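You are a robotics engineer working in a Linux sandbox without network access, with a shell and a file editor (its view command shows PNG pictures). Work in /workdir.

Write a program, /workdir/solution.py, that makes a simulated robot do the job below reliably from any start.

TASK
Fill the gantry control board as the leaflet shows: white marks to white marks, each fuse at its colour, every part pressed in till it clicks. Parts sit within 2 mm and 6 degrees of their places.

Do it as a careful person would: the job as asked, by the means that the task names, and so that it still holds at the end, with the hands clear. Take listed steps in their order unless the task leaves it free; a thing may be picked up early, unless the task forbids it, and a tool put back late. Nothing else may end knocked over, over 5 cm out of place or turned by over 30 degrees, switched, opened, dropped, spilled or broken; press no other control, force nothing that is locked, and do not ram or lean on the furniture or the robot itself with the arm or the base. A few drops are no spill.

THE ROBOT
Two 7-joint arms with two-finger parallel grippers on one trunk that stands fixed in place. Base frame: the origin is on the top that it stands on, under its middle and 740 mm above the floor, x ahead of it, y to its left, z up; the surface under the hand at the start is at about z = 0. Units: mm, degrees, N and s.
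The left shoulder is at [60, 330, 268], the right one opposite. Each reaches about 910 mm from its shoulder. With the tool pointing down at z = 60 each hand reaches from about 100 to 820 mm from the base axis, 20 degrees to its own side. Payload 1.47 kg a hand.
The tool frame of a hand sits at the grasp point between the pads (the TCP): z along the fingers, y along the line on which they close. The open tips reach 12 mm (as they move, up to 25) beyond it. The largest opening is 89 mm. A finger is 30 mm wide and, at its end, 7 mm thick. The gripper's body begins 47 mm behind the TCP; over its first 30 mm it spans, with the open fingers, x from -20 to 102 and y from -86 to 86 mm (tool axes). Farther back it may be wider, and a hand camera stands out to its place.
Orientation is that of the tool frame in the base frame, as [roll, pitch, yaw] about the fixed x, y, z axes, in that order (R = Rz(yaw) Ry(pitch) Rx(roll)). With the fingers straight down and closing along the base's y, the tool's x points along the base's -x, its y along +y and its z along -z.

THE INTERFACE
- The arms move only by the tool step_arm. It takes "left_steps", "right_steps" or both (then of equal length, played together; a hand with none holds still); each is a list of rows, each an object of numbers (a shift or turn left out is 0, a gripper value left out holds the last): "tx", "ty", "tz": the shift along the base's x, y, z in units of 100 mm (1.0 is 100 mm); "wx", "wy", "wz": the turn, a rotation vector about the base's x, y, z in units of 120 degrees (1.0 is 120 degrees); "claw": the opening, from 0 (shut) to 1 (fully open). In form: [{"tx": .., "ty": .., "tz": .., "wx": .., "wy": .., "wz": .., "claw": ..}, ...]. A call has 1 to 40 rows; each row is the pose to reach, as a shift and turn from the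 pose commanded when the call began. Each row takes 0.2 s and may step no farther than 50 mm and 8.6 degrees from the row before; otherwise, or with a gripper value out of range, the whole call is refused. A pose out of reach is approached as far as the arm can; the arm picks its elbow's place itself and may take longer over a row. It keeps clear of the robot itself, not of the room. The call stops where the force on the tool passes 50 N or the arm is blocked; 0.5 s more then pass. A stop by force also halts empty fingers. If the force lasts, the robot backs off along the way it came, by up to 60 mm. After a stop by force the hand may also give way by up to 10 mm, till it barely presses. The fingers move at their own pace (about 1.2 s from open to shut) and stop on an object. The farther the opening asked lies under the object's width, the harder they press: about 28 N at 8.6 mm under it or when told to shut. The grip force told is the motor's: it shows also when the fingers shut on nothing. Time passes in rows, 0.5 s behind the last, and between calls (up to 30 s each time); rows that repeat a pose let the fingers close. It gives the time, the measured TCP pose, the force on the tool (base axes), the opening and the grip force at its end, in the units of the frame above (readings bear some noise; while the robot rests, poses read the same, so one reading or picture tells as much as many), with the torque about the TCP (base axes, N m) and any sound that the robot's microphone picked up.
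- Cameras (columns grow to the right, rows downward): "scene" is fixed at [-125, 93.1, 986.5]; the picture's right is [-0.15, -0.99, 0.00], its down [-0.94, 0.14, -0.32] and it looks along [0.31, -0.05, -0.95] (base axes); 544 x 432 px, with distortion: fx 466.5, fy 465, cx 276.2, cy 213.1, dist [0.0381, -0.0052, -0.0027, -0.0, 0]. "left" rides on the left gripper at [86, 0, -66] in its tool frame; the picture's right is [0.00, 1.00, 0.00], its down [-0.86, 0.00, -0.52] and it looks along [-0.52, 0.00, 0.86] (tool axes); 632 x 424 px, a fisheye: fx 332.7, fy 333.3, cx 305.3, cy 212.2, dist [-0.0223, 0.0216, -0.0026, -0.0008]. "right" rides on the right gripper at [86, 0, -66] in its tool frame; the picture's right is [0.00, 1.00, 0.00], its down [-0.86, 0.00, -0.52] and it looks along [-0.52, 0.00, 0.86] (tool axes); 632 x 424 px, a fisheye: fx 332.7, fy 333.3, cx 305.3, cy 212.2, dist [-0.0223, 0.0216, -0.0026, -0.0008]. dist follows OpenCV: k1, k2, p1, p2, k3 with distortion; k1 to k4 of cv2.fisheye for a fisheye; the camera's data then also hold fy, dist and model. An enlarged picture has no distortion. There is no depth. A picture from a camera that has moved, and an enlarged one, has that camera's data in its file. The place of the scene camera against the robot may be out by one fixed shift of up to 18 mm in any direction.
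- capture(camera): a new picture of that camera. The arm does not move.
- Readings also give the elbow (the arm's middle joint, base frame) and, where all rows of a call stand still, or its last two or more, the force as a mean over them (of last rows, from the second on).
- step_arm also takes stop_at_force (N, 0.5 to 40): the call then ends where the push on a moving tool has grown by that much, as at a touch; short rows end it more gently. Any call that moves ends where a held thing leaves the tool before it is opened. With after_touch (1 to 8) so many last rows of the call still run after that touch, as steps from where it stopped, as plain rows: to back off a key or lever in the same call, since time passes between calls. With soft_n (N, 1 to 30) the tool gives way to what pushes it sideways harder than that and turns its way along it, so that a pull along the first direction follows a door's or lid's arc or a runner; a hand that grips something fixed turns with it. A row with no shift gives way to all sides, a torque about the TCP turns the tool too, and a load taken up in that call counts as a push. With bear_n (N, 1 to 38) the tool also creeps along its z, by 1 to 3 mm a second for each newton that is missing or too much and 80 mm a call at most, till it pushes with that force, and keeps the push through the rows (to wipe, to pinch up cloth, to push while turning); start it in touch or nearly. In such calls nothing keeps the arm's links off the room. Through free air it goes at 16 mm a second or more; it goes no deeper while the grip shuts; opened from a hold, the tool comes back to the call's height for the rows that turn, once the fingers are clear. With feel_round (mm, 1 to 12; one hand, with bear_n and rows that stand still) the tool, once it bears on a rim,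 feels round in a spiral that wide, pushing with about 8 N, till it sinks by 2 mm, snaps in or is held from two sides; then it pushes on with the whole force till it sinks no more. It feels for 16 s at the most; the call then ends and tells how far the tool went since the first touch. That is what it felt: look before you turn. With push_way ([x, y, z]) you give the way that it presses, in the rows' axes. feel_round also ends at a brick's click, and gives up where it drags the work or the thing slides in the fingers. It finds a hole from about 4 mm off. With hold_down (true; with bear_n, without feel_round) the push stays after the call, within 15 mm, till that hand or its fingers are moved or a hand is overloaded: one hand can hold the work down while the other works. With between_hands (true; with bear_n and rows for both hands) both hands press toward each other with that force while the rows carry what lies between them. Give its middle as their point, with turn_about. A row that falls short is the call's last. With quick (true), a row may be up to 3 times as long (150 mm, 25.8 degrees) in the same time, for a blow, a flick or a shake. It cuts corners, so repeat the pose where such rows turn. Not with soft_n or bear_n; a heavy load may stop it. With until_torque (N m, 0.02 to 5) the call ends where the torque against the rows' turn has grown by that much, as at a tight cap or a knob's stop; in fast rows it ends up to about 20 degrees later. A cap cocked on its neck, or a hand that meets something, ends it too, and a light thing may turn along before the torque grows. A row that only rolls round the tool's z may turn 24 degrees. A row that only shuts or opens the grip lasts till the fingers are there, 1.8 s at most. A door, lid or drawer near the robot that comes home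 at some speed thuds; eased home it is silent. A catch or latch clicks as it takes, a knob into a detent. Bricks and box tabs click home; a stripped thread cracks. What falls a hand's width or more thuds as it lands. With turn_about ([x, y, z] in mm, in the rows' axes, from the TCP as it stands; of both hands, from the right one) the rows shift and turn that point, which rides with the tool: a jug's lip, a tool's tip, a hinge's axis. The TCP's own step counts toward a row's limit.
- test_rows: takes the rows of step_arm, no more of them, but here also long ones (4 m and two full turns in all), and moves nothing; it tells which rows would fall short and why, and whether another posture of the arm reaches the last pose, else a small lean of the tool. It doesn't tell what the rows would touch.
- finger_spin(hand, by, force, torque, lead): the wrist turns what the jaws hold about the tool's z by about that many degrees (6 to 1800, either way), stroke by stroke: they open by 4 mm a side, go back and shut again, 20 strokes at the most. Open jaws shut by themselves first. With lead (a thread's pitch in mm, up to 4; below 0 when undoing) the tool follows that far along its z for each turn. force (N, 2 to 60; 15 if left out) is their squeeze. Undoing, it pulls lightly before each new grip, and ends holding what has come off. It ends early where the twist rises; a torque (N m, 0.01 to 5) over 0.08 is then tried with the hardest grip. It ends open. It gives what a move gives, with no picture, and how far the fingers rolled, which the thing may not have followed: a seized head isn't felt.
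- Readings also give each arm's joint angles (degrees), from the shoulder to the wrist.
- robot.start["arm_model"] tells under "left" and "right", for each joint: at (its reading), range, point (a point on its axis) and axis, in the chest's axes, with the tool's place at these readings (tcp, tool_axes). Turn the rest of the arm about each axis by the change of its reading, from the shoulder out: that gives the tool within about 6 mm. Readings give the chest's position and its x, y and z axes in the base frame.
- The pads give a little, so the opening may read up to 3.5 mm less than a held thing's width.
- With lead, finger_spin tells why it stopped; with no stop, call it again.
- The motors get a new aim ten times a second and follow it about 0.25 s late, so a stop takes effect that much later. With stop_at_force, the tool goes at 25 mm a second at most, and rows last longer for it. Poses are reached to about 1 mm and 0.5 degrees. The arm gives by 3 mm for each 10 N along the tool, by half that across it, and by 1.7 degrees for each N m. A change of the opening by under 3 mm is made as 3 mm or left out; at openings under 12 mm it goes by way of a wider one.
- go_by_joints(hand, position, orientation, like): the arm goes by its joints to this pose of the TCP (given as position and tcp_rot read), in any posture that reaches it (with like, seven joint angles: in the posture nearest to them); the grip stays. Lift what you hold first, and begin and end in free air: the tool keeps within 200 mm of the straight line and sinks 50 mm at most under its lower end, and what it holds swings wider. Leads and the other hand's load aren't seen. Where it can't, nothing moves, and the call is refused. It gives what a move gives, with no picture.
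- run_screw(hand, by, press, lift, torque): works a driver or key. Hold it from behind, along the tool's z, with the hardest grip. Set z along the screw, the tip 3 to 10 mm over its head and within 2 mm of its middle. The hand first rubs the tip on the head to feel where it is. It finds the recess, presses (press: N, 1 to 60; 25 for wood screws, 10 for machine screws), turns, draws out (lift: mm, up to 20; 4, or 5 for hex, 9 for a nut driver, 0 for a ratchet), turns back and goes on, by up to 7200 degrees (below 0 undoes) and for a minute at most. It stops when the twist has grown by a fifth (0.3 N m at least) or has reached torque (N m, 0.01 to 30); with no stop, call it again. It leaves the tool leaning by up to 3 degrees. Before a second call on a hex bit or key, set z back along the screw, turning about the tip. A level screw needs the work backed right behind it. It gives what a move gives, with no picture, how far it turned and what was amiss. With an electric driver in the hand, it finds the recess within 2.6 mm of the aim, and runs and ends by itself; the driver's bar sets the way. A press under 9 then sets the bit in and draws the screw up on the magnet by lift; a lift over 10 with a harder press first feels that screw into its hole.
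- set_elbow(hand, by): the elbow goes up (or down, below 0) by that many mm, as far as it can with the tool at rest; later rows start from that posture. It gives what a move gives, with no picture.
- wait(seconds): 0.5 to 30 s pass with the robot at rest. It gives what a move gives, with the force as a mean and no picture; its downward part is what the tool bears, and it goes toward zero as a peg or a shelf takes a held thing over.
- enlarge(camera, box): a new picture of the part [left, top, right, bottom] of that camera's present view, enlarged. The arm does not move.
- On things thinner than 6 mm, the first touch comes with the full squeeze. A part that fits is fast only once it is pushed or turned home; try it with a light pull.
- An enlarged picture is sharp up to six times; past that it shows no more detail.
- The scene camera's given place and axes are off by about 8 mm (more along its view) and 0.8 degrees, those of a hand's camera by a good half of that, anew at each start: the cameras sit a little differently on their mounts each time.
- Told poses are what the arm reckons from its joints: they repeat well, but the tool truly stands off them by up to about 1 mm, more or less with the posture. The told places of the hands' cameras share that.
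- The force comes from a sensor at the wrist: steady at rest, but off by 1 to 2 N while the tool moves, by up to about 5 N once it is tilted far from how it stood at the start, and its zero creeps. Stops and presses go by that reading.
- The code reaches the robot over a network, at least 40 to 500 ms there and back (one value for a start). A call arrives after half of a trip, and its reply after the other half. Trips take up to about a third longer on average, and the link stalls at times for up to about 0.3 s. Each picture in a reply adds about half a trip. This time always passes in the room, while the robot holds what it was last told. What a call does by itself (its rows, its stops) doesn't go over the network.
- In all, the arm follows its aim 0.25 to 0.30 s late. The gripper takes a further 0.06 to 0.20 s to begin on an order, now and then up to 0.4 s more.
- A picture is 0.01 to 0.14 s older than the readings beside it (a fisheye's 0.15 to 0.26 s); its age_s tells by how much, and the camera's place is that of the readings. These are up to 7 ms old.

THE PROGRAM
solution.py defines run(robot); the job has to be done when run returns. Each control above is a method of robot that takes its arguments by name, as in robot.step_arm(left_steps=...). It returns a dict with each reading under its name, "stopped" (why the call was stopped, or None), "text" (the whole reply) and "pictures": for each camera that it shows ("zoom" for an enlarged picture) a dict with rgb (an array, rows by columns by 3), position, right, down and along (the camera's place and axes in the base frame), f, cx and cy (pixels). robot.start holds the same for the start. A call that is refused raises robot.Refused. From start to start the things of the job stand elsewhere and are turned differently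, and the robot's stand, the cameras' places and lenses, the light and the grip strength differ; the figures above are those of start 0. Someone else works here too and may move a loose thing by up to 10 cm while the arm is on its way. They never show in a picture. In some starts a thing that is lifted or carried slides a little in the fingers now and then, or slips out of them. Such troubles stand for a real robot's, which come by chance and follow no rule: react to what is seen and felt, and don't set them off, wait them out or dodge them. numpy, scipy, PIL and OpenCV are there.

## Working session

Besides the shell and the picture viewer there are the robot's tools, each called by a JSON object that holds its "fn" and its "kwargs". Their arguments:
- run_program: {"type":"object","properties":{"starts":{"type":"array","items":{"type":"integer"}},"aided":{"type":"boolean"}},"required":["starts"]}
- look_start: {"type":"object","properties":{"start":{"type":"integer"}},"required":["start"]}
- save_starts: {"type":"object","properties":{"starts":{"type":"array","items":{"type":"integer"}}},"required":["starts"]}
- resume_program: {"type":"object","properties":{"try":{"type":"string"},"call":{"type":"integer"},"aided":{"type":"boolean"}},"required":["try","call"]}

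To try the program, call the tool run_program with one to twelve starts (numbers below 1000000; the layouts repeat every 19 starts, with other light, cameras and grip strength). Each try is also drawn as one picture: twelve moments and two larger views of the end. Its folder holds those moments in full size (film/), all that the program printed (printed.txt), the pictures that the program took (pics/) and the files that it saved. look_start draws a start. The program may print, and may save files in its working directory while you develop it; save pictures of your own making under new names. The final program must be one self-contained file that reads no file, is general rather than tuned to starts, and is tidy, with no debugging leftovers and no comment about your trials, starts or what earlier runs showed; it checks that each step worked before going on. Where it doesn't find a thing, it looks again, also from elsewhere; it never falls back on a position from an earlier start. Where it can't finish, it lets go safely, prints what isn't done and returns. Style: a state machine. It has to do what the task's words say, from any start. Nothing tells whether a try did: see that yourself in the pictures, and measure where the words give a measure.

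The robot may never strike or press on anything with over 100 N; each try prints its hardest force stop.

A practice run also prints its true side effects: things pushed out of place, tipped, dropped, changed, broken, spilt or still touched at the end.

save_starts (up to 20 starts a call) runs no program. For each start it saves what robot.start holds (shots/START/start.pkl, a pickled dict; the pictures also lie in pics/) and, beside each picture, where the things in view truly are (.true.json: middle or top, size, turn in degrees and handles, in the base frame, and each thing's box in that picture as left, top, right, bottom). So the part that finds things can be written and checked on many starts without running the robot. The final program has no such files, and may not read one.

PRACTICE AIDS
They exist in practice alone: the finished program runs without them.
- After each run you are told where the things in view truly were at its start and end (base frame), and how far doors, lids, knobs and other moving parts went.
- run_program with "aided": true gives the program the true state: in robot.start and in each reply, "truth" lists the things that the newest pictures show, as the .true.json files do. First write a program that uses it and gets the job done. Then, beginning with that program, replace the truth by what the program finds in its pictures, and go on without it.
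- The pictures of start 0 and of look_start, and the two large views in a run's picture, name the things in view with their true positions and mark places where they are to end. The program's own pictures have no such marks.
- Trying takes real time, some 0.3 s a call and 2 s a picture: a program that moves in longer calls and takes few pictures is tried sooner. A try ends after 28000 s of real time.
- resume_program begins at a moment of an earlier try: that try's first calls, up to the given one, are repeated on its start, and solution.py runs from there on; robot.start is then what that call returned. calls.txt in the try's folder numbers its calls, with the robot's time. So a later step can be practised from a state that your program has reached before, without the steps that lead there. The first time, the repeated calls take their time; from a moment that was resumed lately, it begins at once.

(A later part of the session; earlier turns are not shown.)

```bash
cd /workdir; cat src/d_vision.py src/e_body.py src/f_rig.py
```

```text
# ------------------------------------------------------------------ vision

class View:
    """An undistorted picture with its camera's pose in the base frame."""

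    def __init__(self, picture, camera, blockers=()):
        self.rgb = picture['rgb']
        self.f, self.centre = picture['f'], np.array([picture['cx'], picture['cy']])
        self.camera = camera
        self.blockers = list(blockers)
        self.size = np.array(self.rgb.shape[1::-1])
        self.smooth = cv2.GaussianBlur(self.rgb.astype(np.float32), (0, 0), 0.8)

    @property
    def eye(self):
        return self.camera[:3, 3]

    def project(self, points):
        local = apply(inverse(self.camera), points)
        return self.f * local[..., :2] / np.maximum(local[..., 2:], 1e-3) + self.centre

    def rays(self, pixels):
        flat = (np.asarray(pixels, float) - self.centre) / self.f
        return np.concatenate([flat, np.ones_like(flat[..., :1])], -1) @ self.camera[:3, :3].T

    def at_height(self, pixels, z):
        rays = self.rays(pixels)
        return self.eye + rays * (z - self.eye[2]) / np.minimum(rays[..., 2:], -1e-3)

    def scale(self, point):
        """Pixels for each mm at this point."""
        return self.f / max(apply(inverse(self.camera), point)[2], 1.0)

    def shows(self, points, margin=3):
        """Which points lie in the picture with nothing known in front of them."""
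        pixels = self.project(points)
        seen = ((pixels > margin) & (pixels < self.size - 1 - margin)).all(1)
        for shape, pose in self.blockers:
            if seen.any():
                back = inverse(pose)
                seen[seen] = ~shape.hides(apply(back, points[seen]), apply(back, self.eye))
        return seen

    def outlines_before(self, point):
        """The pixels of the corners of each known solid that is nearer than a point."""
        ray, distance = unit(point - self.eye), norm(point - self.eye)
        for shape, pose in self.blockers:
            if norm(np.cross(apply(pose, shape.middle) - self.eye, ray)) < shape.span + 0.3 * distance:
                for corners in (apply(pose, corners) for corners in shape.corners):
                    if norm(corners.mean(0) - self.eye) < distance and ((corners - self.eye) @ self.camera[:3, 2]).min() > 5:
                        yield self.project(corners)

    def sample(self, image, pixels):
        return cv2.remap(image, pixels.astype(np.float32), None, cv2.INTER_LINEAR,
                         borderMode=cv2.BORDER_REPLICATE)


def told_camera(picture):
    rotation = np.column_stack([picture['right'], picture['down'], picture['along']])
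    return frame(squared_up(rotation), picture['position'])


class Edges:
    """A shape's edge samples in one view, each with the picture's edges that cross its normal."""

    def __init__(self, view, shape, pose, reach):
        index, points, weight = shape.edges_from(apply(inverse(pose), view.eye))
        seen = view.shows(apply(pose, points))
        self.view, self.index, self.points, self.weight = view, index[seen], points[seen], weight[seen]
        self.scale = view.scale(apply(pose, self.points.mean(0) if seen.any() else shape.middle))
        if not seen.any():
            return
        world = apply(pose, self.points)
        self.pixels = view.project(world)
        along = unit(view.project(world + 0.1 * shape.tangent[self.index] @ pose[:3, :3].T) - self.pixels)
        self.normal = along[:, ::-1] * (1, -1)
        outward = view.project(world + 0.1 * shape.second[self.index] @ pose[:3, :3].T) - self.pixels
        self.normal *= np.where((self.normal * outward).sum(1) < 0, -1, 1)[:, None]
        half = int(np.ceil(reach * self.scale)) + 3
        steps = np.arange(-half, half + 1)
        line = self.pixels[:, None] + steps[:, None] * self.normal[:, None]
        profile = sum(view.sample(view.smooth, line + aside * along[:, None]) for aside in (-1.5, 0, 1.5)) / 3
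        slope = (profile[:, 2:] - profile[:, :-2]) / 2
        strength = np.linalg.norm(slope, axis=2)
        kind, rising = shape.kind[self.index, None], slope.sum(2) > 0
        wrong_way = ((kind == BRIGHT) & rising) | ((kind == DARK) & ~rising)
        before, here, after = strength[:, :-2], strength[:, 1:-1], strength[:, 2:]
        peak = (here > before) & (here >= after) & (here > 2.0) & ~wrong_way[:, 1:-1]
        self.offsets = steps[2:-2] + 0.5 * (before - after) / np.minimum(before - 2 * here + after, -1e-6)
        relative = here / np.maximum((here * peak).max(1, keepdims=True), 1e-6)
        self.quality = peak * np.minimum(here / 6.0, 1.0) * np.minimum(0.25 + 1.5 * relative, 1.0)

    def match(self, pose, width):
        """For each sample at this pose: how far off its best edge lies (mm), and that match's worth."""
        now = ((self.view.project(apply(pose, self.points)) - self.pixels) * self.normal).sum(1)
        error = (self.offsets - now[:, None]) / self.scale
        worth = self.quality / (1 + (error / max(width, 0.6 / self.scale)) ** 2) ** 2
        best = (np.arange(len(error)), worth.argmax(1))
        return error[best], worth[best]

    def slopes(self, pose):
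        """How each sample moves along its normal (mm) with a twist of the shape in its own frame."""
        to_camera = inverse(self.view.camera) @ pose
        local = apply(to_camera, self.points)
        pull = np.c_[self.normal, -(self.normal * local[:, :2]).sum(1) / local[:, 2]]
        pull = (pull * self.view.f / local[:, 2:] / self.scale) @ to_camera[:3, :3]
        return np.c_[pull, np.radians(np.cross(self.points, pull))]


@dataclass
class Fit:
    pose: np.ndarray
    support: float
    information: np.ndarray
    count: int


def fit_edges(views, shape, pose, stiffness, reaches=(2.5, 1.2, 0.5), anchor=None):
    """Move a shape till its edges lie on those of the pictures. The stiffness
    (6 x 6, in the shape's frame) ties it to the anchor, by default its first pose."""
    anchor = pose if anchor is None else anchor
    information, support, count = np.zeros((6, 6)), 0.0, 0
    for reach in reaches:
        found = [edges for edges in (Edges(view, shape, pose, reach) for view in views) if len(edges.index)]
        count = sum(len(edges.index) for edges in found)
        if count < 12:
            return Fit(pose, 0.0, information, count)
        for width in reach * np.array([0.8, 0.55, 0.4, 0.3]):
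            information, push = np.zeros((6, 6)), np.zeros(6)
            for edges in found:
                error, worth = edges.match(pose, width)
                slopes = edges.slopes(pose)
                weighted = slopes.T * (worth * edges.weight / (0.1 + 0.6 * width) ** 2)
                information += weighted @ slopes
                push += weighted @ error
            astray = untwist(inverse(anchor) @ pose)
            pose = pose @ twist(np.linalg.solve(information + stiffness, push - stiffness @ astray))
        support = (sum(edges.match(pose, 0.45)[1] @ edges.weight for edges in found)
                   / sum(edges.weight.sum() for edges in found))
    return Fit(pose, support, information, count)


def spring(shifts, turns, pose=None):
    """The stiffness that allows these shifts (mm) and turns (degrees), given along
    the axes of a frame in which the shape has this pose."""
    stiffness = np.diag(1.0 / np.r_[np.broadcast_to(shifts, 3), np.broadcast_to(turns, 3)] ** 2)
    both = np.kron(np.eye(2), np.eye(3) if pose is None else pose[:3, :3])
    return both.T @ stiffness @ both


# ------------------------------------------------------- the robot's body

HANDS = ('left', 'right')
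OTHER = {'left': 'right', 'right': 'left'}
SIDE = {'left': 1.0, 'right': -1.0}
FULL_OPENING = 89.0
PAD_HALF_WIDTH, FINGER_THICKNESS = 15.0, 7.0
CAMERA_IN_TOOL = frame(np.column_stack([Y, unit((-0.855, 0, -0.519)), unit((-0.519, 0, 0.855))]), (86, 0, -66))
MAST = np.array([block((-110, 44), about(80), (0, 45)), block((-110, 48), about(48), (0, 100)),
                 block((-200, 0), about(48), (0, 1100))])
TABLE = block((-300, 900), about(2000), (-100, 0))[None]


def tip_reach(opening):
    """How far the fingertips stand beyond the TCP."""
    return 25.1 - 50 + np.sqrt(50 ** 2 - ((opening - 22) / 2) ** 2)


def finger_boxes(narrow, wide):
    """The room that the fingers take between two openings, in the tool's frame."""
    tip, inner, outer = tip_reach(np.clip(22, narrow, wide)), narrow / 2, wide / 2
    spans = [(about(2 * PAD_HALF_WIDTH), FINGER_THICKNESS, (tip - 41, tip)), (about(17), 12.5, (tip - 36, tip - 4.5))]
    return np.array([block(x, (side * inner, side * (outer + thickness)), z)
                     for x, thickness, z in spans for side in (1, -1)])


def palm_boxes(opening):
    """The gripper above its fingers, with the camera and the wrist, in the tool's frame."""
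    return np.array([block(about(28), about(opening + 36), (-48, tip_reach(opening) - 34)),
                     block(about(18), about(104 + 0.8 * opening), (-88, -24)),
                     block((-26, 33), about(104), (-100, -44)), block((-37, 37), about(104), (-150, -100)),
                     block((-58, -26), about(42), (-120, -75)), block((72, 110), about(46), (-100, -55)),
                     block((30, 85), about(14), (-128, -85))])


def finger_shape(opening):
    """What the fingers hide from a camera."""
    shape = Shape()
    for box in np.vstack([finger_boxes(opening, opening), palm_boxes(opening)[1:3]]):
        shape.box('black', *zip(box[:3] - box[3:6] - 1.0, box[:3] + box[3:6] + 1.0))
    return shape.finish(1000.0)


class Arm:
    """The kinematics of one arm, and balls that stand for its links."""

    # Each ball: the joints before it, its place when all joints read 0 (from the
    # arm's foot, y toward the robot's middle) and its radius.
    BALLS = ([(0, (0, 0, z), 73 if z < 60 else 66) for z in (10, 45, 85, 125, 160, 195)]
             + [(1, (0, y, z), 66) for y, z in ((0, 230), (-5, 270), (35, 268))]
             + [(2, (0, 72, z), 56) for z in (262, 305, 350, 395)] + [(2, (0, 15, 430), 56)]
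             + [(3, (10, 0, 495), 52), (3, (52, 0, 561), 58), (4, (45, 55, 561), 50), (4, (45, -55, 561), 50)]
             + [(4, (-25, 0, z), 48) for z in (640, 690, 740)]
             + [(5, (-25, 0, 790), 48), (5, (-25, 0, 845), 58), (5, (-25, 35, 900), 48), (5, (-25, -35, 900), 48)]
             + [(6, (-101, 0, z), 46) for z in (880, 920, 960, 1000)])

    def __init__(self, hand, start):
        model, chest = start['arm_model'][hand], np.array(start['chest position'])
        self.limits = np.array(model['range'], float)
        self.points, self.axes = np.array(model['point']) + chest, unit(model['axis'])
        links = self.links(-np.array(model['at']))
        self.tool = links[7] @ frame(squared_up(np.array(model['tool_axes']).T), np.array(model['tcp']) + chest)
        self.points = np.array([apply(link, point) for link, point in zip(links, self.points)])
        self.axes = np.array([link[:3, :3] @ axis for link, axis in zip(links, self.axes)])
        self.foot, self.side = self.points[0] * (1, 1, 0), SIDE[hand]
        self.ball_links = np.array([ball[0] for ball in self.BALLS])
        self.ball_places = np.array([ball[1] for ball in self.BALLS]) * (1, -self.side, 1) + self.foot
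        self.radii = np.array([ball[2] for ball in self.BALLS], float)

    def links(self, joints):
        links = [np.eye(4)]
        for point, axis, angle in zip(self.points, self.axes, np.radians(joints)):
            rotation = cv2.Rodrigues(axis * angle)[0]
            links.append(links[-1] @ frame(rotation, point - rotation @ point))
        return np.array(links)

    def pose(self, joints):
        return self.links(joints)[7] @ self.tool

    def balls(self, joints):
        links = self.links(joints)[self.ball_links]
        return (links[:, :3, :3] @ self.ball_places[..., None])[..., 0] + links[:, :3, 3]

    def solve(self, pose, near=None):
        """Joint angles for a tool pose, well inside their limits, or None. Without
        angles to stay near, the elbow is up and the wrist as straight as it can be."""
        if near is not None:
            return self.settle(pose, np.array(near, float), False)
        wrist = pose[:3, 3] - 220 * pose[:3, 2] - self.foot
        far = norm(wrist[:2])
        joints = np.array([-self.side * heading(wrist), (far - 330) / 8, 0, np.clip(215 - far / 4.5, 60, 170), 0, 50, 0])
        flange = self.links(joints)[4][:3, :3].T @ pose[:3, 2]
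        options = []
        for roll, bend in itertools.product(range(-120, 121, 30), range(-20, 141, 20)):
            trial = np.r_[0, 0, 0, 0, roll, bend]
            direction = turn(self.axes[4], roll)[:3, :3] @ turn(self.axes[5], bend)[:3, :3] @ self.tool[:3, 2]
            options.append((direction @ flange - abs(roll) / 3000, trial[4], trial[5]))
        joints[4:6] = max(options)[1:]
        rest = self.pose(joints)[:3, :3].T @ pose[:3, 0]
        joints[6] = heading(rest) * np.sign(self.axes[6] @ self.tool[:3, 2])
        return self.settle(pose, joints, True)

    def settle(self, pose, joints, straighten):
        ease = np.array([1, 1, 0.5, 1, 0.8, 1, 1])
        for count in range(40):
            links = self.links(joints)
            now = links[7] @ self.tool
            error = np.r_[(pose - now)[:3, 3] / 300, cv2.Rodrigues(pose[:3, :3] @ now[:3, :3].T)[0].ravel()]
            shaping = straighten and count < 8
            if norm(error) < 1e-3 and not shaping:
                inside = (joints > self.limits[:, 0] + (6, 4, 6, 8, 6, 4, 8)) & (joints < self.limits[:, 1] - (6, 4, 6, 3, 6, 4, 8))
                return joints if inside.all() else None
            spin = (links[:7, :3, :3] @ self.axes[..., None])[..., 0]
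            pivots = (links[:7, :3, :3] @ self.points[..., None])[..., 0] + links[:7, :3, 3]
            slopes = np.c_[np.cross(spin, now[:3, 3] - pivots) / 300, spin].T * ease
            wish = -np.radians(joints) * (0, 0, 0.8, 0, 0.05, 0, 0) * shaping
            step = wish + slopes.T @ np.linalg.solve(slopes @ slopes.T + 1e-4 * np.eye(6), error - slopes @ wish)
            joints = joints + np.degrees(ease * step * min(1.0, 0.5 / max(np.abs(step).max(), 1e-9)))
            if straighten:
                joints[[0, 2, 4, 6]] = wrap(joints[[0, 2, 4, 6]])
        return None


# ------------------------------------------------------------ the controls

class Trouble(Exception):
    """A step did not work as planned."""


def pose_arguments(pose):
    with warnings.catch_warnings():
        warnings.simplefilter('ignore')
        angles = Rotation.from_matrix(pose[:3, :3]).as_euler('xyz', degrees=True)
    return {'position': pose[:3, 3].tolist(), 'orientation': angles.tolist()}


class Rig:
    """The robot's controls and cameras in terms of poses, and what it last reported."""

    def __init__(self, robot):
        self.robot, self.reading = robot, dict(robot.start)
        self.arms = {hand: Arm(hand, robot.start) for hand in HANDS}
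        self.lenses = {hand: robot.start['pictures'][hand] for hand in HANDS}
        self.aim = {hand: self.tool(hand) for hand in HANDS}
        self.mount = {hand: inverse(self.tool(hand)) @ told_camera(self.lenses[hand]) for hand in HANDS}
        self.correction = {hand: np.eye(4) for hand in HANDS}
        self.at_rest, self.clicks = True, 0

    def tool(self, hand):
        rotation = Rotation.from_euler('xyz', self.reading[hand + '_tcp_rot'], degrees=True)
        return frame(rotation.as_matrix(), self.reading[hand + '_position'])

    def camera(self, hand):
        return self.tool(hand) @ self.mount[hand] @ self.correction[hand]

    def joints(self, hand):
        return np.array(self.reading[hand + '_joint angles'], float)

    def opening(self, hand):
        return float(self.reading[hand + '_gripper_width'])

    def force(self, hand):
        return np.array(self.reading[hand + '_ft_force'], float)

    def call(self, control, **arguments):
        try:
            reply = getattr(self.robot, control)(**arguments)
        except self.robot.Refused as refusal:
            raise Trouble(f'{control} was refused: {refusal}') from None
        self.reading.update(reply)
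        self.clicks += any(word in str(reply.get('heard')) for word in ('snap', 'click'))
        return reply

    def rest(self):
        if not self.at_rest:
            self.call('wait', seconds=0.5)
            self.at_rest = True

    def rows(self, hand, pose, pace):
        """The rows of a straight way from the commanded pose, of at most pace mm each."""
        start = self.aim[hand]
        way = untwist(frame(pose[:3, :3] @ start[:3, :3].T, (pose - start)[:3, 3]))
        count = int(np.clip(np.ceil(max(norm(way[:3]) / pace, norm(way[3:]) / 6)), 1, 36))
        scaled = way / np.repeat((100, 120), 3)
        return [dict(zip(('tx', 'ty', 'tz', 'wx', 'wy', 'wz'), (scaled * (i + 1) / count).tolist()))
                for i in range(count)]

    def step(self, hand, rows, pose=None, **options):
        """Play rows that end at this pose. Tells why they were stopped, if they were."""
        stopped = self.call('step_arm', **{hand + '_steps': rows}, **options)['stopped']
        self.at_rest = False
        self.aim[hand] = self.tool(hand) if stopped or pose is None else pose
        return stopped

    def glide(self, hand, pose, pace=30.0):
        """Go straight to a pose through free air."""
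        stopped = self.step(hand, self.rows(hand, pose, pace), pose)
        self.check_arrival(hand, pose, stopped)

    def feel(self, hand, pose, force=4.0, pace=4.0):
        """Go straight to a pose, but stop at a touch. Tells whether there was one."""
        stopped = self.step(hand, self.rows(hand, pose, pace), pose, stop_at_force=force)
        if not stopped:
            self.check_arrival(hand, pose, None)
        return bool(stopped)

    def swing(self, hand, pose, joints):
        """Go to a pose by the joints."""
        stopped = self.call('go_by_joints', hand=hand, like=joints.tolist(), **pose_arguments(pose))['stopped']
        self.at_rest, self.aim[hand] = False, pose
        self.check_arrival(hand, pose, stopped)

    def check_arrival(self, hand, pose, stopped):
        distance, angle = gap(self.tool(hand), pose)
        if stopped or distance > 3.0 or angle > 2.0:
            self.aim[hand] = self.tool(hand)
            raise Trouble(f'the {hand} hand did not arrive: {stopped or f"{distance:.0f} mm off"}')

    def reaches(self, hand, pose):
        """Whether the robot can go straight to this pose without meeting itself."""
        reply = self.robot.test_rows(**{hand + '_steps': self.rows(hand, pose, 15.0)})
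        return 'every row is in reach' in reply['text']

    def grip(self, hand, opening):
        """Open or shut the fingers, and tell how far apart they end."""
        row = {'claw': float(np.clip(opening / FULL_OPENING, 0, 1))}
        self.step(hand, [row, row], self.aim[hand])
        return self.opening(hand)

    def pixel(self, hand, point):
        """Where a point shows in a hand's fisheye picture."""
        lens, local = self.lenses[hand], apply(inverse(self.camera(hand)), point)
        angle = np.arctan2(norm(local[:2]), local[2])
        bent = angle * (1 + np.asarray(lens['dist']) @ angle ** np.arange(2, 9, 2))
        return bent * unit(local[:2]) * (lens['f'], lens['fy']) + (lens['cx'], lens['cy'])

    def look(self, hand, point, radius):
        """An enlarged picture of what lies within a radius of a point."""
        self.rest()
        lens = self.lenses[hand]
        size = np.array(lens['rgb'].shape[1::-1])
        half = np.minimum(lens['f'] * np.arctan2(radius, norm(point - self.camera(hand)[:3, 3])), size / 2)
        middle = np.clip(self.pixel(hand, point), half, size - half)
        box = np.r_[middle - half, middle + half].round().astype(int).tolist()
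        picture = self.call('enlarge', camera=hand, box=box)['pictures']['zoom']
        fingers = (finger_shape(self.opening(hand)), self.tool(hand))
        return View(picture, self.camera(hand), [fingers])
```

```bash
cd /workdir; cat src/g_bench.py src/i_scout.py
```

```text
# ------------------------------------------------ the table and the way over it

@dataclass(eq=False)
class Part:
    kind: Kind
    pose: np.ndarray
    worth: float = 1.0

    @property
    def middle(self):
        return apply(self.pose, self.kind.shape.middle)

    @property
    def boxes(self):
        return posed(self.pose, self.kind.shape.boxes)


@dataclass
class Bench:
    """What is known to be on the table."""
    board: np.ndarray = None
    leaflet: np.ndarray = None
    holder: np.ndarray = None
    loose: list = field(default_factory=list)
    doubtful: list = field(default_factory=list)
    seated: dict = field(default_factory=dict)

    def tall_things(self):
        unseen = block((380, 900), about(2000), (0, 270))
        return np.vstack([MAST, unseen if self.leaflet is None else posed(self.leaflet, LEAFLET_BOXES)])

    def floor(self, point):
        """The height of what a thing at this point would lie on."""
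        for pose, half, height in ((self.board, (80, 120), BOARD_TOP), (self.holder, HOLDER.high[:2], HOLDER.high[2])):
            if pose is not None and (np.abs(apply(inverse(pose), point)[:2]) < half).all():
                return height
        return 0.0

    def grounded(self, part):
        """The part with its lowest point on the floor, if it seems to be near it."""
        hull = apply(part.pose, part.kind.shape.hull)
        lowest = hull[hull[:, 2].argmin()]
        above = min((lowest[2] - floor for floor in (0.0, self.floor(lowest), self.floor(part.middle))), key=abs)
        return replace(part, pose=moved(part.pose, -above * Z)) if abs(above) < 3.5 else part

    def obstacles(self, but=None):
        boxes = [TABLE, self.tall_things()]
        boxes += [part.boxes for part in (*self.loose, *self.seated.values()) if part is not but]
        boxes += [posed(pose, own) for pose, own in ((self.board, BOARD_BOXES), (self.holder, HOLDER.boxes))
                  if pose is not None]
        return np.vstack(boxes)


def least_gap(boxes, obstacles, far=60.0):
    """The smallest gap between two sets of boxes, or far if it is larger."""
    near = (point_gaps(boxes[:, :3], obstacles) - np.linalg.norm(boxes[:, 3:6], axis=1)[:, None]) < far
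    if not near.any():
        return far
    return min(far, box_gaps(boxes[near.any(1)], obstacles[near.any(0)]).min())


def ball_gap(first, first_radii, second, second_radii):
    return (np.linalg.norm(first[:, None] - second, axis=2) - first_radii[:, None] - second_radii).min()


def hand_boxes(opening):
    return np.vstack([finger_boxes(opening, opening), palm_boxes(opening)])


class Mover:
    """Plans and makes the arms' moves through free air."""

    PARKED = np.array([-20.0, -30, 0, 130, 0, 80, 0])
    READY = np.array([30.0, -25, 0, 120, 0, 85, 0])
    AIR = 12.0

    def __init__(self, rig, bench):
        self.rig, self.bench = rig, bench
        self.held = {hand: None for hand in HANDS}

    def body(self, hand):
        """The boxes of a hand and of what it holds, in the tool's frame."""
        boxes = hand_boxes(self.rig.opening(hand))
        return boxes if self.held[hand] is None else np.vstack([boxes, self.held[hand].boxes])

    def arm_room(self, hand, joints):
        """How far the links of an arm stay from the table and the tall things on it."""
        arm = self.rig.arms[hand]
        things = np.vstack([self.bench.tall_things(), block((-300, 900), about(2000), (-100, 35))])
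        moving = arm.ball_links >= 3
        return (point_gaps(arm.balls(joints)[moving], things).min(1) - arm.radii[moving]).min()

    def own_room(self, hand, joints, body):
        """How far a hand and its forearm stay from that arm's foot and upper arm."""
        arm = self.rig.arms[hand]
        balls, inner, outer = arm.balls(joints), arm.ball_links <= 2, arm.ball_links >= 5
        return min(ball_gap(balls[inner], arm.radii[inner], balls[outer], arm.radii[outer]),
                   (point_gaps(balls[inner], posed(arm.pose(joints), body)).min(1) - arm.radii[inner]).min())

    def room_between(self, hand, joints, body, other_joints, other_body):
        """How far the links of each arm stay from the other arm and its hand."""
        arm, other = self.rig.arms[hand], self.rig.arms[OTHER[hand]]
        balls, other_balls = arm.balls(joints), other.balls(other_joints)
        return min(ball_gap(balls, arm.radii, other_balls, other.radii),
                   (point_gaps(balls, posed(other.pose(other_joints), other_body)).min(1) - arm.radii).min(),
                   (point_gaps(other_balls, posed(arm.pose(joints), body)).min(1) - other.radii).min())

    def strain(self, hand, joints, body):
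        """A cost for a posture that is near a joint's limit or near the arm itself."""
        limits = self.rig.arms[hand].limits
        spare = np.minimum(joints - limits[:, 0], limits[:, 1] - joints)
        cramped = np.maximum(0, 1 - spare / (30, 15, 30, 12, 30, 20, 35))
        return 3 * (cramped ** 2).sum() + (max(0, 20 - self.own_room(hand, joints, body)) / 10) ** 2

    def posture(self, hand, pose, body):
        """Joint angles for a pose that keep the arm off the room, and their cost; or None."""
        joints = self.rig.arms[hand].solve(pose)
        if joints is None or self.arm_room(hand, joints) < self.AIR / 2:
            return None
        return joints, self.strain(hand, joints, body)

    def way_is_free(self, hand, start, end):
        arm, other = self.rig.arms[hand], OTHER[hand]
        body, other_body = self.body(hand), self.body(other)
        obstacles = np.vstack([self.bench.obstacles(), posed(self.rig.tool(other), other_body)])

        def room(joints):
            return min(least_gap(posed(arm.pose(joints), body), obstacles), self.arm_room(hand, joints),
                       self.room_between(hand, joints, body, self.rig.joints(other), other_body))

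        needed = min(self.AIR, room(start) - 1, room(end) - 1)
        count = int(np.abs((end - start) * (1, 1, 1, 1, 0.6, 0.6, 0.3)).max() / 2.5) + 2
        return all(room(joints) > needed for joints in np.linspace(start, end, count)[1:-1])

    def routes(self, hand, pose, joints):
        """Ways to a pose, the shortest first; each a list of (straight, pose, joints)."""
        arm, here, now = self.rig.arms[hand], self.rig.aim[hand], self.rig.joints(hand)
        heights = ((0, 0), (0, 50), (50, 0), (50, 50), (0, 120), (120, 0), (120, 120), (200, 200))
        for by_way, (up, down) in itertools.product((False, True), heights):
            top, over = moved(here, up * Z), moved(pose, down * Z)
            top_joints, over_joints = arm.solve(top, now) if up else now, arm.solve(over, joints)
            if top_joints is None or over_joints is None:
                continue
            route = [(True, top, top_joints)] if up else []
            if by_way:
                ready = np.r_[self.READY[:6], (top_joints[6] + over_joints[6]) / 2]
                route.append((False, arm.pose(ready), ready))
            route.append((False, over, over_joints))
            yield route + ([(False, pose, joints)] if down else [])

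    def travel(self, hand, pose, joints):
        """Take a hand to a pose in free air."""
        reason = 'no way is free'
        for _ in range(3):
            start = self.rig.joints(hand)
            for route in self.routes(hand, pose, joints):
                stops = [start] + [leg[2] for leg in route]
                if not all(self.way_is_free(hand, a, b) for a, b in zip(stops, stops[1:])):
                    continue
                try:
                    for straight, stop, stop_joints in route:
                        if straight:
                            self.rig.glide(hand, stop)
                        else:
                            self.rig.swing(hand, stop, stop_joints)
                    return
                except Trouble as trouble:
                    reason = trouble
                    if np.abs(self.rig.joints(hand) - start).max() > 1:
                        break
            else:
                break
        raise Trouble(f'the {hand} hand cannot get there ({reason})')

    def park(self, hand):
        now = self.rig.joints(hand)
        joints = np.r_[self.PARKED[:6], np.clip(now[6], -60, 60)]
        if np.abs(now - joints).max() > 8:
            self.travel(hand, self.rig.arms[hand].pose(joints), joints)

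    def sight_is_free(self, hand, joints, eye, target):
        line = np.linspace(target, eye, 16)[1:-2]
        arms = [(self.rig.arms[hand], joints), (self.rig.arms[OTHER[hand]], self.rig.joints(OTHER[hand]))]
        things = MAST if self.bench.leaflet is None else self.bench.tall_things()
        return (point_gaps(line, things).min() > 5
                and all(ball_gap(line, np.zeros(len(line)), arm.balls(at), arm.radii) > 10 for arm, at in arms))

    def face(self, hand, target, distance, slants=(0, 15, 30), bearings=range(0, 360, 60), rolls=range(0, 360, 45)):
        """Turn a hand's camera on a point from a distance. It looks down at one of the
        slants, from one of the bearings; a roll is the heading of the picture's rows."""
        self.park(OTHER[hand])
        body, now, obstacles = self.body(hand), self.rig.joints(hand), self.bench.obstacles()
        options = []
        for slant in slants:
            if len(options) > 2 and min(option[0] for option in options) < slant / 10:
                break
            for bearing, roll in itertools.product(bearings if slant else (0,), rolls):
                eye = target + distance * unit(Z + np.tan(np.radians(slant)) * level(bearing))
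                pose = axes(level(roll), target - eye, eye) @ turn(X, 6) @ inverse(CAMERA_IN_TOOL)
                posture = least_gap(posed(pose, body), obstacles) > self.AIR and self.posture(hand, pose, body)
                if posture and self.own_room(hand, posture[0], body) > 25:
                    joints, strain = posture
                    hidden = not self.sight_is_free(hand, joints, eye, target)
                    options.append((strain + np.abs(joints - now).max() / 200 + slant / 10 + 5 * hidden, pose, joints))
        for _, pose, joints in sorted(options, key=lambda option: option[0])[:3]:
            try:
                return self.travel(hand, pose, joints)
            except Trouble:
                continue
        raise Trouble(f'the {hand} camera cannot be turned on {target.round()}')


# ------------------------------------------------------------ looking round

class Scout:
    """Takes the cameras round the table and keeps the bench up to date."""

    TILES = [(hand, np.array([x, y, 0.0])) for hand, ys in (('left', (425, 210)), ('right', (-5, -220)))
             for y, way in zip(ys, (1, -1)) for x in (130, 340, 530)[::way]]

    def __init__(self, mover):
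        self.mover, self.rig, self.bench = mover, mover.rig, mover.bench
        self.mistaken, self.tours = [], 0

    def look(self, hand, point, radius, but=None):
        """A view that knows what stands in its way."""
        view = self.rig.look(hand, point, radius)
        if self.bench.leaflet is not None:
            view.blockers.append((CARD, self.bench.leaflet @ CARD_IN_LEAFLET))
        view.blockers += [(part.kind.shape, part.pose) for socket, part in self.bench.seated.items() if socket is not but]
        return view

    def tour(self):
        """Views of the whole table: from straight above at first, from a new side each later time."""
        slants, bearings = ((0, 15, 30), range(0, 360, 60)) if not self.tours else (
            (22, 10), [110 * self.tours + a for a in (-40, 0, 40)])
        self.tours += 1
        views = []
        for hand, spot in self.TILES:
            try:
                self.mover.face(hand, spot, 430, slants, bearings, range(0, 360, 90))
            except Trouble:
                continue
            views.append((hand, self.look(hand, spot, 165)))
        return views

    def calibrate_cameras(self):
        """Find how each camera sits on its hand, by looking at the board from all sides."""
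        middle, views = apply(self.bench.board, BOARD.middle), []
        for hand in HANDS[::-1]:
            self.mover.park(OTHER[hand])
            body, stations = self.mover.body(hand), []
            for bearing in range(0, 360, 72):
                pose = axes(level(bearing), -Z, np.r_[min(middle[0], 235), middle[1], 175] + 20 * level(bearing))
                posture = self.mover.posture(hand, pose, body)
                if posture and posture[1] < 3 and least_gap(posed(pose, body), self.bench.obstacles()) > Mover.AIR:
                    stations.append((pose, posture[0]))
            way = np.sign(self.rig.joints(hand)[6]) or 1
            for pose, joints in sorted(stations, key=lambda station: -way * station[1][6]):
                self.mover.travel(hand, pose, joints)
                views.append((hand, self.look(hand, middle, 135)))
        self.bench.board, self.rig.correction = calibrate(views, self.bench.board)

    def survey(self):
        """Find the board, the leaflet, the holder and the loose parts."""
        tour, errors = self.tour(), dict(self.rig.correction)
        views = [view for _, view in tour]
        if self.bench.leaflet is None:
            self.bench.board = find_flat(views, COARSE_BOARD)
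            if self.bench.board is None:
                raise Trouble('the board is not in sight')
            self.bench.board[2, 3] = 0.0
            self.calibrate_cameras()
            for hand, view in tour:
                view.camera = view.camera @ inverse(errors[hand]) @ self.rig.correction[hand]
        leaflet = find_leaflet(views)
        if leaflet is None and self.bench.leaflet is None:
            raise Trouble('the leaflet is not in sight')
        if leaflet is not None:
            self.bench.leaflet = leaflet
            for view in views:
                view.blockers.append((CARD, leaflet @ CARD_IN_LEAFLET))
        self.bench.holder = find_flat(views, HOLDER)
        self.bench.loose, self.bench.doubtful = [], []
        self.take_stock(views)

    def take_stock(self, views):
        """Add the parts that these views show to what is known. Weak sightings on
        the board, and those beyond the number still missing, are kept as doubtful."""
        missing = [socket.kind for socket in SOCKETS if socket not in self.bench.seated]
        seen = [part for view in views for part in find_parts(view, [kind for kind in KINDS if kind in missing], self.bench)
                if not any(part.kind is wrong.kind and norm(part.middle - wrong.middle) < 10 for wrong in self.mistaken)]
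        known = [part for part in self.bench.loose + self.bench.doubtful if not self.should_show(views, part)]
        self.bench.loose, self.bench.doubtful = [], []
        for part in distinct(seen + known):
            on_board = self.bench.floor(part.middle) == BOARD_TOP
            if part.kind in missing and (part.worth > SURE_WORTH or not on_board):
                missing.remove(part.kind)
                self.bench.loose.append(part)
            else:
                self.bench.doubtful.append(part)

    @staticmethod
    def should_show(views, part):
        return any(view.shows(apply(part.pose, part.kind.shape.hull), 25).all() for view in views)

    @staticmethod
    def nearer_hand(point):
        return 'left' if point[1] > 20 else 'right'

    def search_near(self, point):
        """Look over the table round a point."""
        hand = self.nearer_hand(point)
        self.mover.face(hand, point, 380)
        self.take_stock([self.look(hand, point, 150)])

    def inspect(self, part):
        """Measure a part from two sides. Gives None where it is not there."""
        hand, middle = self.nearer_hand(part.middle), part.middle
        self.mover.face(hand, middle, 215, (20, 10, 35))
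        views = [self.look(hand, middle, 42)]
        first = heading(views[0].eye - middle)
        try:
            self.mover.face(hand, middle, 215, (30, 42), [first + a for a in (180, 135, -135, 90, -90)])
            views.append(self.look(hand, middle, 42))
        except Trouble:
            pass
        return measure(views, part.kind, middle, self.bench)

    def confirmed(self, part):
        """A sighting made sure of and entered as a loose part. Where nothing
        is there, the table round it is searched instead and None is given."""
        plain = part.worth > 0.45 and part.kind.rests[0] is Z and lean(part.pose[:3, 2]) < 10
        seen = part if plain else self.inspect(part)
        (self.bench.loose if part in self.bench.loose else self.bench.doubtful).remove(part)
        if seen:
            self.bench.loose.append(self.bench.grounded(seen))
            return self.bench.loose[-1]
        self.mistaken.append(part)
        if part.worth > SURE_WORTH or not part.worth:
            self.search_near(part.middle)
        return None
```

```bash
cd /workdir; cat src/h_finding.py
```

```text
# ---------------------------------------------------------- finding things

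LEAST_WORTH, SURE_WORTH = 0.22, 0.36
TONE_AXES = np.array([[0.3, 0.3, 0.3], [0.707, -0.707, 0], [0.408, 0.408, -0.816]], np.float32)


def tones(rgb):
    """Brightness and two colour figures, to which exposure and colour cast only add constants."""
    return np.log(np.asarray(rgb, np.float32) + 10) @ TONE_AXES.T


def tone_of(colour):
    return tones(PALETTE[colour]) - tones(PALETTE['table'])


def shrunk(view, point, half, pixel):
    """The tones of a square round a point, in pixels of this many mm and half of them each
    way, and a mask that is 0 where the view ends or something known stands in front."""
    step, centre = view.scale(point) * pixel, view.project(point)
    grid = centre + step * np.stack(np.meshgrid(*2 * [np.arange(-half, half + 1)]), -1)
    soft = cv2.GaussianBlur(view.rgb, (0, 0), 0.45 * step) if step > 1.5 else view.rgb
    clear = ((grid >= 0) & (grid <= view.size - 1)).all(2).astype(np.float32)
    for outline in view.outlines_before(point):
        cv2.fillConvexPoly(clear, cv2.convexHull(np.round((outline - centre) / step + half).astype(np.int32)), 0)
    return tones(view.sample(soft, grid)), clear


def table_tone(image):
    """The commonest dull tone of a picture."""
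    flat = image.reshape(-1, 3)
    return np.median(flat[np.argsort(np.linalg.norm(flat[:, 1:], axis=1))[:max(len(flat) // 2, 1)]], axis=0)


def correlations(image, clear, drawings, masks):
    """How well each drawing agrees, inside its mask, with each window of an image where that is clear."""
    size = (int(np.sqrt(masks.shape[1])),) * 2
    masks = masks / masks.sum(1, keepdims=True)
    weighted = drawings.transpose(0, 2, 1) * masks[:, None]

    def windows(values):
        return np.lib.stride_tricks.sliding_window_view(values, size, (0, 1)).reshape(-1, masks.shape[1])

    seen, valid = windows(image * clear[..., None]), np.ones_like(masks[:1]) if clear.all() else windows(clear)
    share = valid @ masks.T + 1e-6
    seen_mean = (seen @ masks.T).reshape(-1, 3, len(masks)) / share[:, None]
    drawn_mean = (valid @ weighted.reshape(-1, masks.shape[1]).T).reshape(len(valid), -1, 3).transpose(0, 2, 1) / share[:, None]
    agreement = seen.reshape(len(seen) // 3, -1) @ weighted.reshape(len(masks), -1).T / share - (seen_mean * drawn_mean).sum(1)
    seen_spread = np.maximum(windows((image ** 2).sum(2) * clear) @ masks.T / share - (seen_mean ** 2).sum(1), 0) + 0.002
    drawn_spread = np.maximum(valid @ ((drawings ** 2).sum(2) * masks).T / share - (drawn_mean ** 2).sum(1), 0) + 1e-4
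    scale = np.sqrt(np.sqrt(seen_spread * drawn_spread) * (seen_spread + drawn_spread) / 2)
    return agreement / scale * np.sqrt(np.minimum(share / 0.6, 1))


def likeness(view, shape, poses, slack, detail=16):
    """Compare a view with drawings of a shape at poses that share its middle, each shifted by up to slack
    mm. Gives each pose's best correlation and the pixel where its middle then shows."""
    middle, pixel = apply(poses[0], shape.middle), shape.span / detail
    half, reach, step = int(detail) + 3, int(np.ceil(slack / pixel)), view.scale(middle) * pixel
    size, centre = 2 * half + 1, view.project(middle)
    image, clear = shrunk(view, middle, half + reach, pixel)
    outside = clear > 0
    outside[2:-2, 2:-2] = False
    rim = image[outside] if outside.any() else image[0]
    table = table_tone(rim)
    ground = np.exp(np.linalg.solve(TONE_AXES, np.median(rim, axis=0) - table + tones(PALETTE['table']))) - 10
    blank = np.tile(np.r_[np.maximum(ground, 0), 0].astype(np.float32), (4 * size, 4 * size, 1))
    drawings, masks = [], []
    for pose in poses:
        shade = 0.7 + 0.3 * np.maximum(shape.face_normals @ pose[2, :3], -0.5)
        values = np.c_[shape.face_colours * shade[:, None], np.ones(len(shade))].tolist()
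        pixels = 4 * ((view.project(apply(pose, shape.face_corners)) - centre) / step + half) + 1.5
        canvas = shape.paint(blank.copy(), pixels, apply(inverse(pose), view.eye), values)
        canvas = cv2.GaussianBlur(cv2.resize(canvas, (size, size), interpolation=cv2.INTER_AREA), (3, 3), 0.55)
        drawings.append(tones(canvas[..., :3]).reshape(-1, 3))
        masks.append(np.minimum(cv2.blur(canvas[..., 3], (7, 7)) * 3, 1).ravel())
    scores = correlations(image - table, clear, np.array(drawings), np.array(masks))
    rows, columns = np.divmod(scores.argmax(0), 2 * reach + 1)
    return scores.max(0), centre + step * (np.c_[columns, rows] - reach)


def about_middle(shape, rotation, middle):
    """The pose with this rotation that puts a shape's middle at a point."""
    return placed(rotation, middle) @ frame(None, -shape.middle)


def tipped(up):
    """A rotation that turns this direction of a shape upward."""
    return inverse(axes(X if abs(up[0]) < 0.9 else -Z, up))


def best_matches(view, shape, rotations, middle, slack, count, detail=16):
    """The poses that look most like what a view shows near a point; seen from above, they keep its height."""
    scores, pixels = likeness(view, shape, [about_middle(shape, r, middle) for r in rotations], slack, detail)
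    chosen = []
    for i in np.argsort(-scores):
        if len(chosen) < count and all(gap(rotations[i], rotations[j])[1] > 25 for j in chosen):
            chosen.append(i)
    if lean(view.eye - middle) < 60:
        places = view.at_height(pixels, middle[2])
    else:
        places = view.eye + unit(view.rays(pixels)) * norm(middle - view.eye)
    return [(scores[i], about_middle(shape, rotations[i], places[i])) for i in chosen]


def strength_of(image, colour):
    """How much each pixel's tones look like a colour."""
    chroma, wanted = (image - table_tone(image))[..., 1:], tone_of(colour)[1:]
    if colour == 'black':
        return -1.3 * image[..., 0] - 2 * np.maximum(np.linalg.norm(chroma, axis=2) - 0.15, 0)
    way = unit(wanted)
    return np.clip((chroma @ way - 1.2 * np.abs(chroma @ (-way[1], way[0]))) / (0.6 * norm(wanted)), 0, 1)


def blobs(view, colours, size, least=0.12):
    """The pixels where a view shows a spot of these colours, about this many mm wide."""
    width = size * view.scale(view.at_height(view.size / 2, 0))
    zoom = min(10.0 / width, 1.0)
    image, width = tones(cv2.resize(view.rgb, None, fx=zoom, fy=zoom, interpolation=cv2.INTER_AREA)), width * zoom
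    strength = np.max([strength_of(image, colour) for colour in colours], axis=0).astype(np.float32)
    spot = cv2.GaussianBlur(strength, (0, 0), 0.3 * width) - cv2.GaussianBlur(strength, (0, 0), 0.9 * width)
    rows, columns = np.nonzero((spot == cv2.dilate(spot, np.ones((int(width) | 1,) * 2))) & (spot > least))
    order = np.argsort(-spot[rows, columns])
    return (np.c_[columns, rows][order] + 0.5) * view.size[0] / image.shape[1] - 0.5


def on_level(pose, sink=0.3):
    """The stiffness for a thing that may only slide and turn on what it stands on."""
    return spring((6, 6, sink), (0.3, 0.3, 8), pose)


def find_flat(views, shape):
    """The pose of a large thing that lies flat on the table, or None."""
    matches, fits = [], []
    for view in views:
        middle = view.at_height(view.size / 2, shape.middle[2])
        turns = [turn(Z, a) for a in range(0, 360, 10)]
        matches += [(*match, view) for match in best_matches(view, shape, turns, middle, 130, 2, shape.span // 9)]
    for _, pose, view in sorted(matches, key=lambda match: -match[0])[:5]:
        turns = [turn(Z, heading(pose[:3, 0]) + a) for a in range(-10, 11, 2)]
        score, pose = best_matches(view, shape, turns, apply(pose, shape.middle), 20, 1, 40)[0]
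        fit = fit_edges([view], shape, pose, on_level(pose, 4), (5, 3, 1.5, 1))
        fits.append((fit.support * score * view.shows(apply(pose, shape.points)).mean(), fit.pose))
    worth, pose = max(fits, key=lambda fit: fit[0])
    return pose if worth > 0.1 else None


def find_leaflet(views):
    """The pose of the leaflet, from the long step in brightness along its lower edge; or None."""
    cell, xs, ys = 3.0, np.arange(300, 760, 3.0), np.arange(-520, 720, 3.0)
    grid = np.stack(np.meshgrid(xs, ys, [0.0], indexing='ij'), -1).reshape(-1, 3)
    total, count = np.zeros((len(xs), len(ys)), np.float32), np.zeros((len(xs), len(ys)), np.float32)
    for view in views:
        image = tones(view.sample(view.smooth, view.project(grid).reshape(len(xs), len(ys), 2)))
        colourful = np.maximum(np.linalg.norm((image - table_tone(image))[..., 1:], axis=2) - 0.25, 0)
        paper = 1.3 * image[..., 0] + 2 * image[..., 2] - 3 * colourful
        seen = cv2.erode(view.shows(grid).reshape(total.shape).astype(np.uint8), np.ones((9, 3)), borderValue=0)
        ahead = np.minimum(np.roll(paper, -1, 0), np.roll(paper, -3, 0))
        total += seen * np.clip(ahead - np.maximum(np.roll(paper, 1, 0), np.roll(paper, 3, 0)), 0, 0.3) / 0.3
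        count += seen
    step, yaws, scores = total / np.maximum(count, 1), np.arange(-30, 31), []
    for yaw in yaws:
        kernel = np.zeros((101, 161), np.float32)
        for along in np.arange(-CARD_SIZE[1] / 2 - 24, CARD_SIZE[1] / 2 + 25, cell):
            row, column = np.round(along / cell * level(yaw + 90)[:2]).astype(int) + (50, 80)
            kernel[row, column] += cell / (CARD_SIZE[1] if abs(along) <= CARD_SIZE[1] / 2 else -60)
        scores.append(cv2.filter2D(step, -1, kernel, borderType=cv2.BORDER_CONSTANT))
    scores, fits = np.array(scores), []
    for _ in range(3):
        yaw, row, column = np.unravel_index(scores.argmax(), scores.shape)
        pose = shift(xs[row], ys[column]) @ turn(Z, yaws[yaw]) @ CARD_IN_LEAFLET
        fit = fit_edges(views, CARD, pose, on_level(pose), (8, 4))
        sides = [edges.match(fit.pose, 3.0)[1][edges.points[:, 0] > 10]
                 for edges in (Edges(view, CARD, fit.pose, 4) for view in views) if len(edges.index)]
        fits.append((scores.max() * np.concatenate([[0], *sides]).mean(), fit.pose @ inverse(CARD_IN_LEAFLET)))
        scores[:, max(row - 12, 0):row + 13] = 0
    worth, pose = max(fits, key=lambda fit: fit[0])
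    return pose if worth > 0.15 else None


def judged(views, kind, fit):
    """A fitted part, with how well its colours and edges agree with the views (0 to 1)."""
    alike = np.mean([likeness(view, kind.shape, [fit.pose], 0.1, 22)[0][0] for view in views])
    support = fit.support if len(views) == 1 else np.mean(
        [fit_edges([view], kind.shape, fit.pose, spring(0.5, 0.01), (0.8,)).support for view in views])
    return Part(kind, fit.pose, max(alike, 0) * support)


def part_at_rest(view, kind, pixel, bench, slack=9.0):
    """The part, lying or standing in a usual way, that best explains a view near a pixel."""
    shape, floor, matches = kind.shape, bench.floor(view.at_height(pixel, 12)), []
    rests = [(up, floor - ((shape.hull - shape.middle) @ up).min()) for up in kind.rests]
    if floor == HOLDER.high[2]:
        rests.append((Z, floor + shape.middle[2]))
    for up, height in rests:
        rotations = [turn(Z, a) @ tipped(up) for a in range(0, 360, 12)]
        matches += best_matches(view, shape, rotations, view.at_height(pixel, height), slack, 2)
    best = sorted(matches, key=lambda match: -match[0])[:3]
    fits = []
    for score, pose in best:
        if score > max(0.42, best[0][0] - 0.08):
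            rotations = [turn(Z, a) @ placed(pose, (0, 0, 0)) for a in range(-9, 10, 3)]
            pose = best_matches(view, shape, rotations, apply(pose, shape.middle), 1.5, 1, 28)[0][1]
            fits.append(fit_edges([view], shape, pose, resting(Part(kind, pose)), (1.4, 0.8, 0.5)))
    return max((judged([view], kind, fit) for fit in fits), key=lambda part: part.worth, default=None)


def meeting_point(views, pixels):
    """The point that lies nearest to the rays through a pixel of each view."""
    across = [np.eye(3) - np.outer(ray, ray) for ray in (unit(view.rays(pixel)) for view, pixel in zip(views, pixels))]
    return np.linalg.solve(sum(across), sum(matrix @ view.eye for matrix, view in zip(across, views)))


def part_anyhow(views, kind, middle):
    """The part, turned in any way, that best explains two views near a point."""
    shape, fits, tried = kind.shape, [], []
    ups = [level(137.5 * i) * np.sqrt(1 - z * z) + z * Z for i, z in enumerate(np.linspace(-0.98, 0.98, 70))]
    rotations = [turn(Z, a) @ tipped(up) for up in ups if len(kind.turns) == 1 or up[1] > -0.1 for a in range(0, 360, 20)]
    found = [likeness(view, shape, [about_middle(shape, r, middle) for r in rotations], 8, 13) for view in views]
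    for i in np.argsort(-sum(scores for scores, _ in found)):
        if len(tried) < 6 and all(gap(rotations[i], other)[1] > 25 for other in tried):
            tried.append(rotations[i])
            pose = about_middle(shape, rotations[i], meeting_point(views, [pixels[i] for _, pixels in found]))
            fits.append(fit_edges(views, shape, pose, spring(4, 15), (2.5, 1.8, 1.2, 0.8, 0.5)))
    return max((judged(views, kind, fit) for fit in fits), key=lambda part: part.worth)


def measure(views, kind, middle, bench):
    """The part near a point, from close views of it; or None."""
    guesses = [part for part in (part_at_rest(view, kind, view.project(middle), bench) for view in views) if part]
    settled = [judged(views, kind, fit_edges(views, kind.shape, part.pose, resting(part))) for part in guesses]
    best = max(settled, key=lambda part: part.worth, default=Part(kind, about_middle(kind.shape, np.eye(4), middle), 0.0))
    if len(views) > 1:
        askew = [judged(views, kind, fit_edges(views, kind.shape, best.pose, spring(4, 15)))]
        if best.worth < 0.6:
            askew.append(part_anyhow(views, kind, middle))
        best = max([best] + [part for part in askew if part.worth > best.worth + 0.06], key=lambda part: part.worth)
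    return best if best.worth > SURE_WORTH else None


def followed(view, part, stiffness, rotations, slack):
    """A part fitted anew near its expected pose, from which it may have turned by one of these rotations."""
    shape, fits = part.kind.shape, []
    matches = best_matches(view, shape, [rotation @ placed(part.pose, (0, 0, 0)) for rotation in rotations], part.middle, slack, 2, 26)
    for pose in [part.pose] + [pose for _, pose in matches]:
        fits.append(fit_edges([view], shape, pose, stiffness, (1.6, 0.9, 0.5)))

    def likelihood(found):
        astray = (found.middle - part.middle) @ part.pose[:3, :3]
        return found.worth * np.exp(-astray @ stiffness[:3, :3] @ astray / 50)

    return max((judged([view], part.kind, fit) for fit in fits), key=likelihood)


def loose_in_roll(part, stiffness):
    """The stiffness with a round part left free to turn about its axis."""
    if part.kind.round:
        stiffness[5, :] = stiffness[:, 5] = 0
        stiffness[5, 5] = 1 / 20 ** 2
    return stiffness


def resting(part):
    """The stiffness for a part at rest."""
    return loose_in_roll(part, on_level(part.pose, 0.5))


def find_parts(view, kinds, bench):
    """The parts of these kinds that a view seems to show."""
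    parts = []
    for kind in kinds:
        spots = [spot for spot in view.at_height(blobs(view, kind.colours, 1.1 * kind.shape.span), 10)
                 if view.shows(spot + 0.7 * kind.shape.span * np.array([X, Y, -X, -Y])).all()
                 and all(norm((spot - part.middle)[:2]) > 12 for part in bench.seated.values())]
        parts += [part_at_rest(view, kind, view.project(spot), bench, 0.45 * kind.shape.span) for spot in spots[:18]]
    return [part for part in parts if part and part.worth > LEAST_WORTH]


def distinct(parts):
    """Of sightings that overlap, only the best."""
    kept = []
    for part in sorted(parts, key=lambda part: -part.worth):
        if all(norm((part.middle - other.middle)[:2]) > 0.42 * (part.kind.shape.span + other.kind.shape.span) for other in kept):
            kept.append(part)
    return kept


def sight_board(view, board, rough):
    """A fit of the board in one view; a rough guess of its pose may be some centimetres off."""
    if not rough:
        return fit_edges([view], BOARD, board, spring(2, 0.5), (1.5, 0.8, 0.5))
    turns, middle = [turn(Z, heading(board[:3, 0]) + a) for a in (-2, 0, 2)], apply(board, BOARD.middle)
    guesses = [best_matches(view, COARSE_BOARD, turns, middle + dz * Z, 22, 1, 44)[0] for dz in (-9, 0, 9)]
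    return fit_edges([view], BOARD, max(guesses, key=lambda guess: guess[0])[1], spring(6, 0.7), (4, 2.5, 1.5, 0.8, 0.5))


def calibrate(views, board):
    """The board's pose and each camera's error on its mount, from views of the board (with their
    hands) whose cameras stand as told. Each arm may also misjudge its own place a little."""
    def unpack(values):
        return shift(*values[:2]) @ turn(Z, values[2]), dict(zip(HANDS, values[3:].reshape(2, 9)))

    def misfits(values):
        pose, errors = unpack(values)
        apart = [untwist(inverse(moved(told, errors[hand][6:]) @ twist(errors[hand]) @ seen) @ pose)
                 for hand, told, seen in sights]
        return np.r_[(np.array(apart) / np.repeat((0.25, 0.12), 3)).ravel(),
                     values[3:] / np.tile((5, 5, 9, 0.5, 0.5, 0.5, 0.7, 0.7, 0.1), 2)]

    cameras, values = [view.camera for _, view in views], np.r_[board[:2, 3], heading(board[:3, 0]), np.zeros(18)]
    for rough in (True, False, False):
        (board, errors), sights = unpack(values), []
        for (hand, view), told in zip(views, cameras):
            view.camera = moved(told, errors[hand][6:]) @ twist(errors[hand])
            fit = sight_board(view, board, rough)
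            if fit.support > 0.35:
                sights.append((hand, told, inverse(view.camera) @ fit.pose))
        if any(sum(sight[0] == hand for sight in sights) < 2 for hand in HANDS):
            raise Trouble('the cameras do not see the board well')
        values = least_squares(misfits, values, loss='soft_l1').x
    board, errors = unpack(values)
    return board, {hand: twist(errors[hand]) for hand in HANDS}
```

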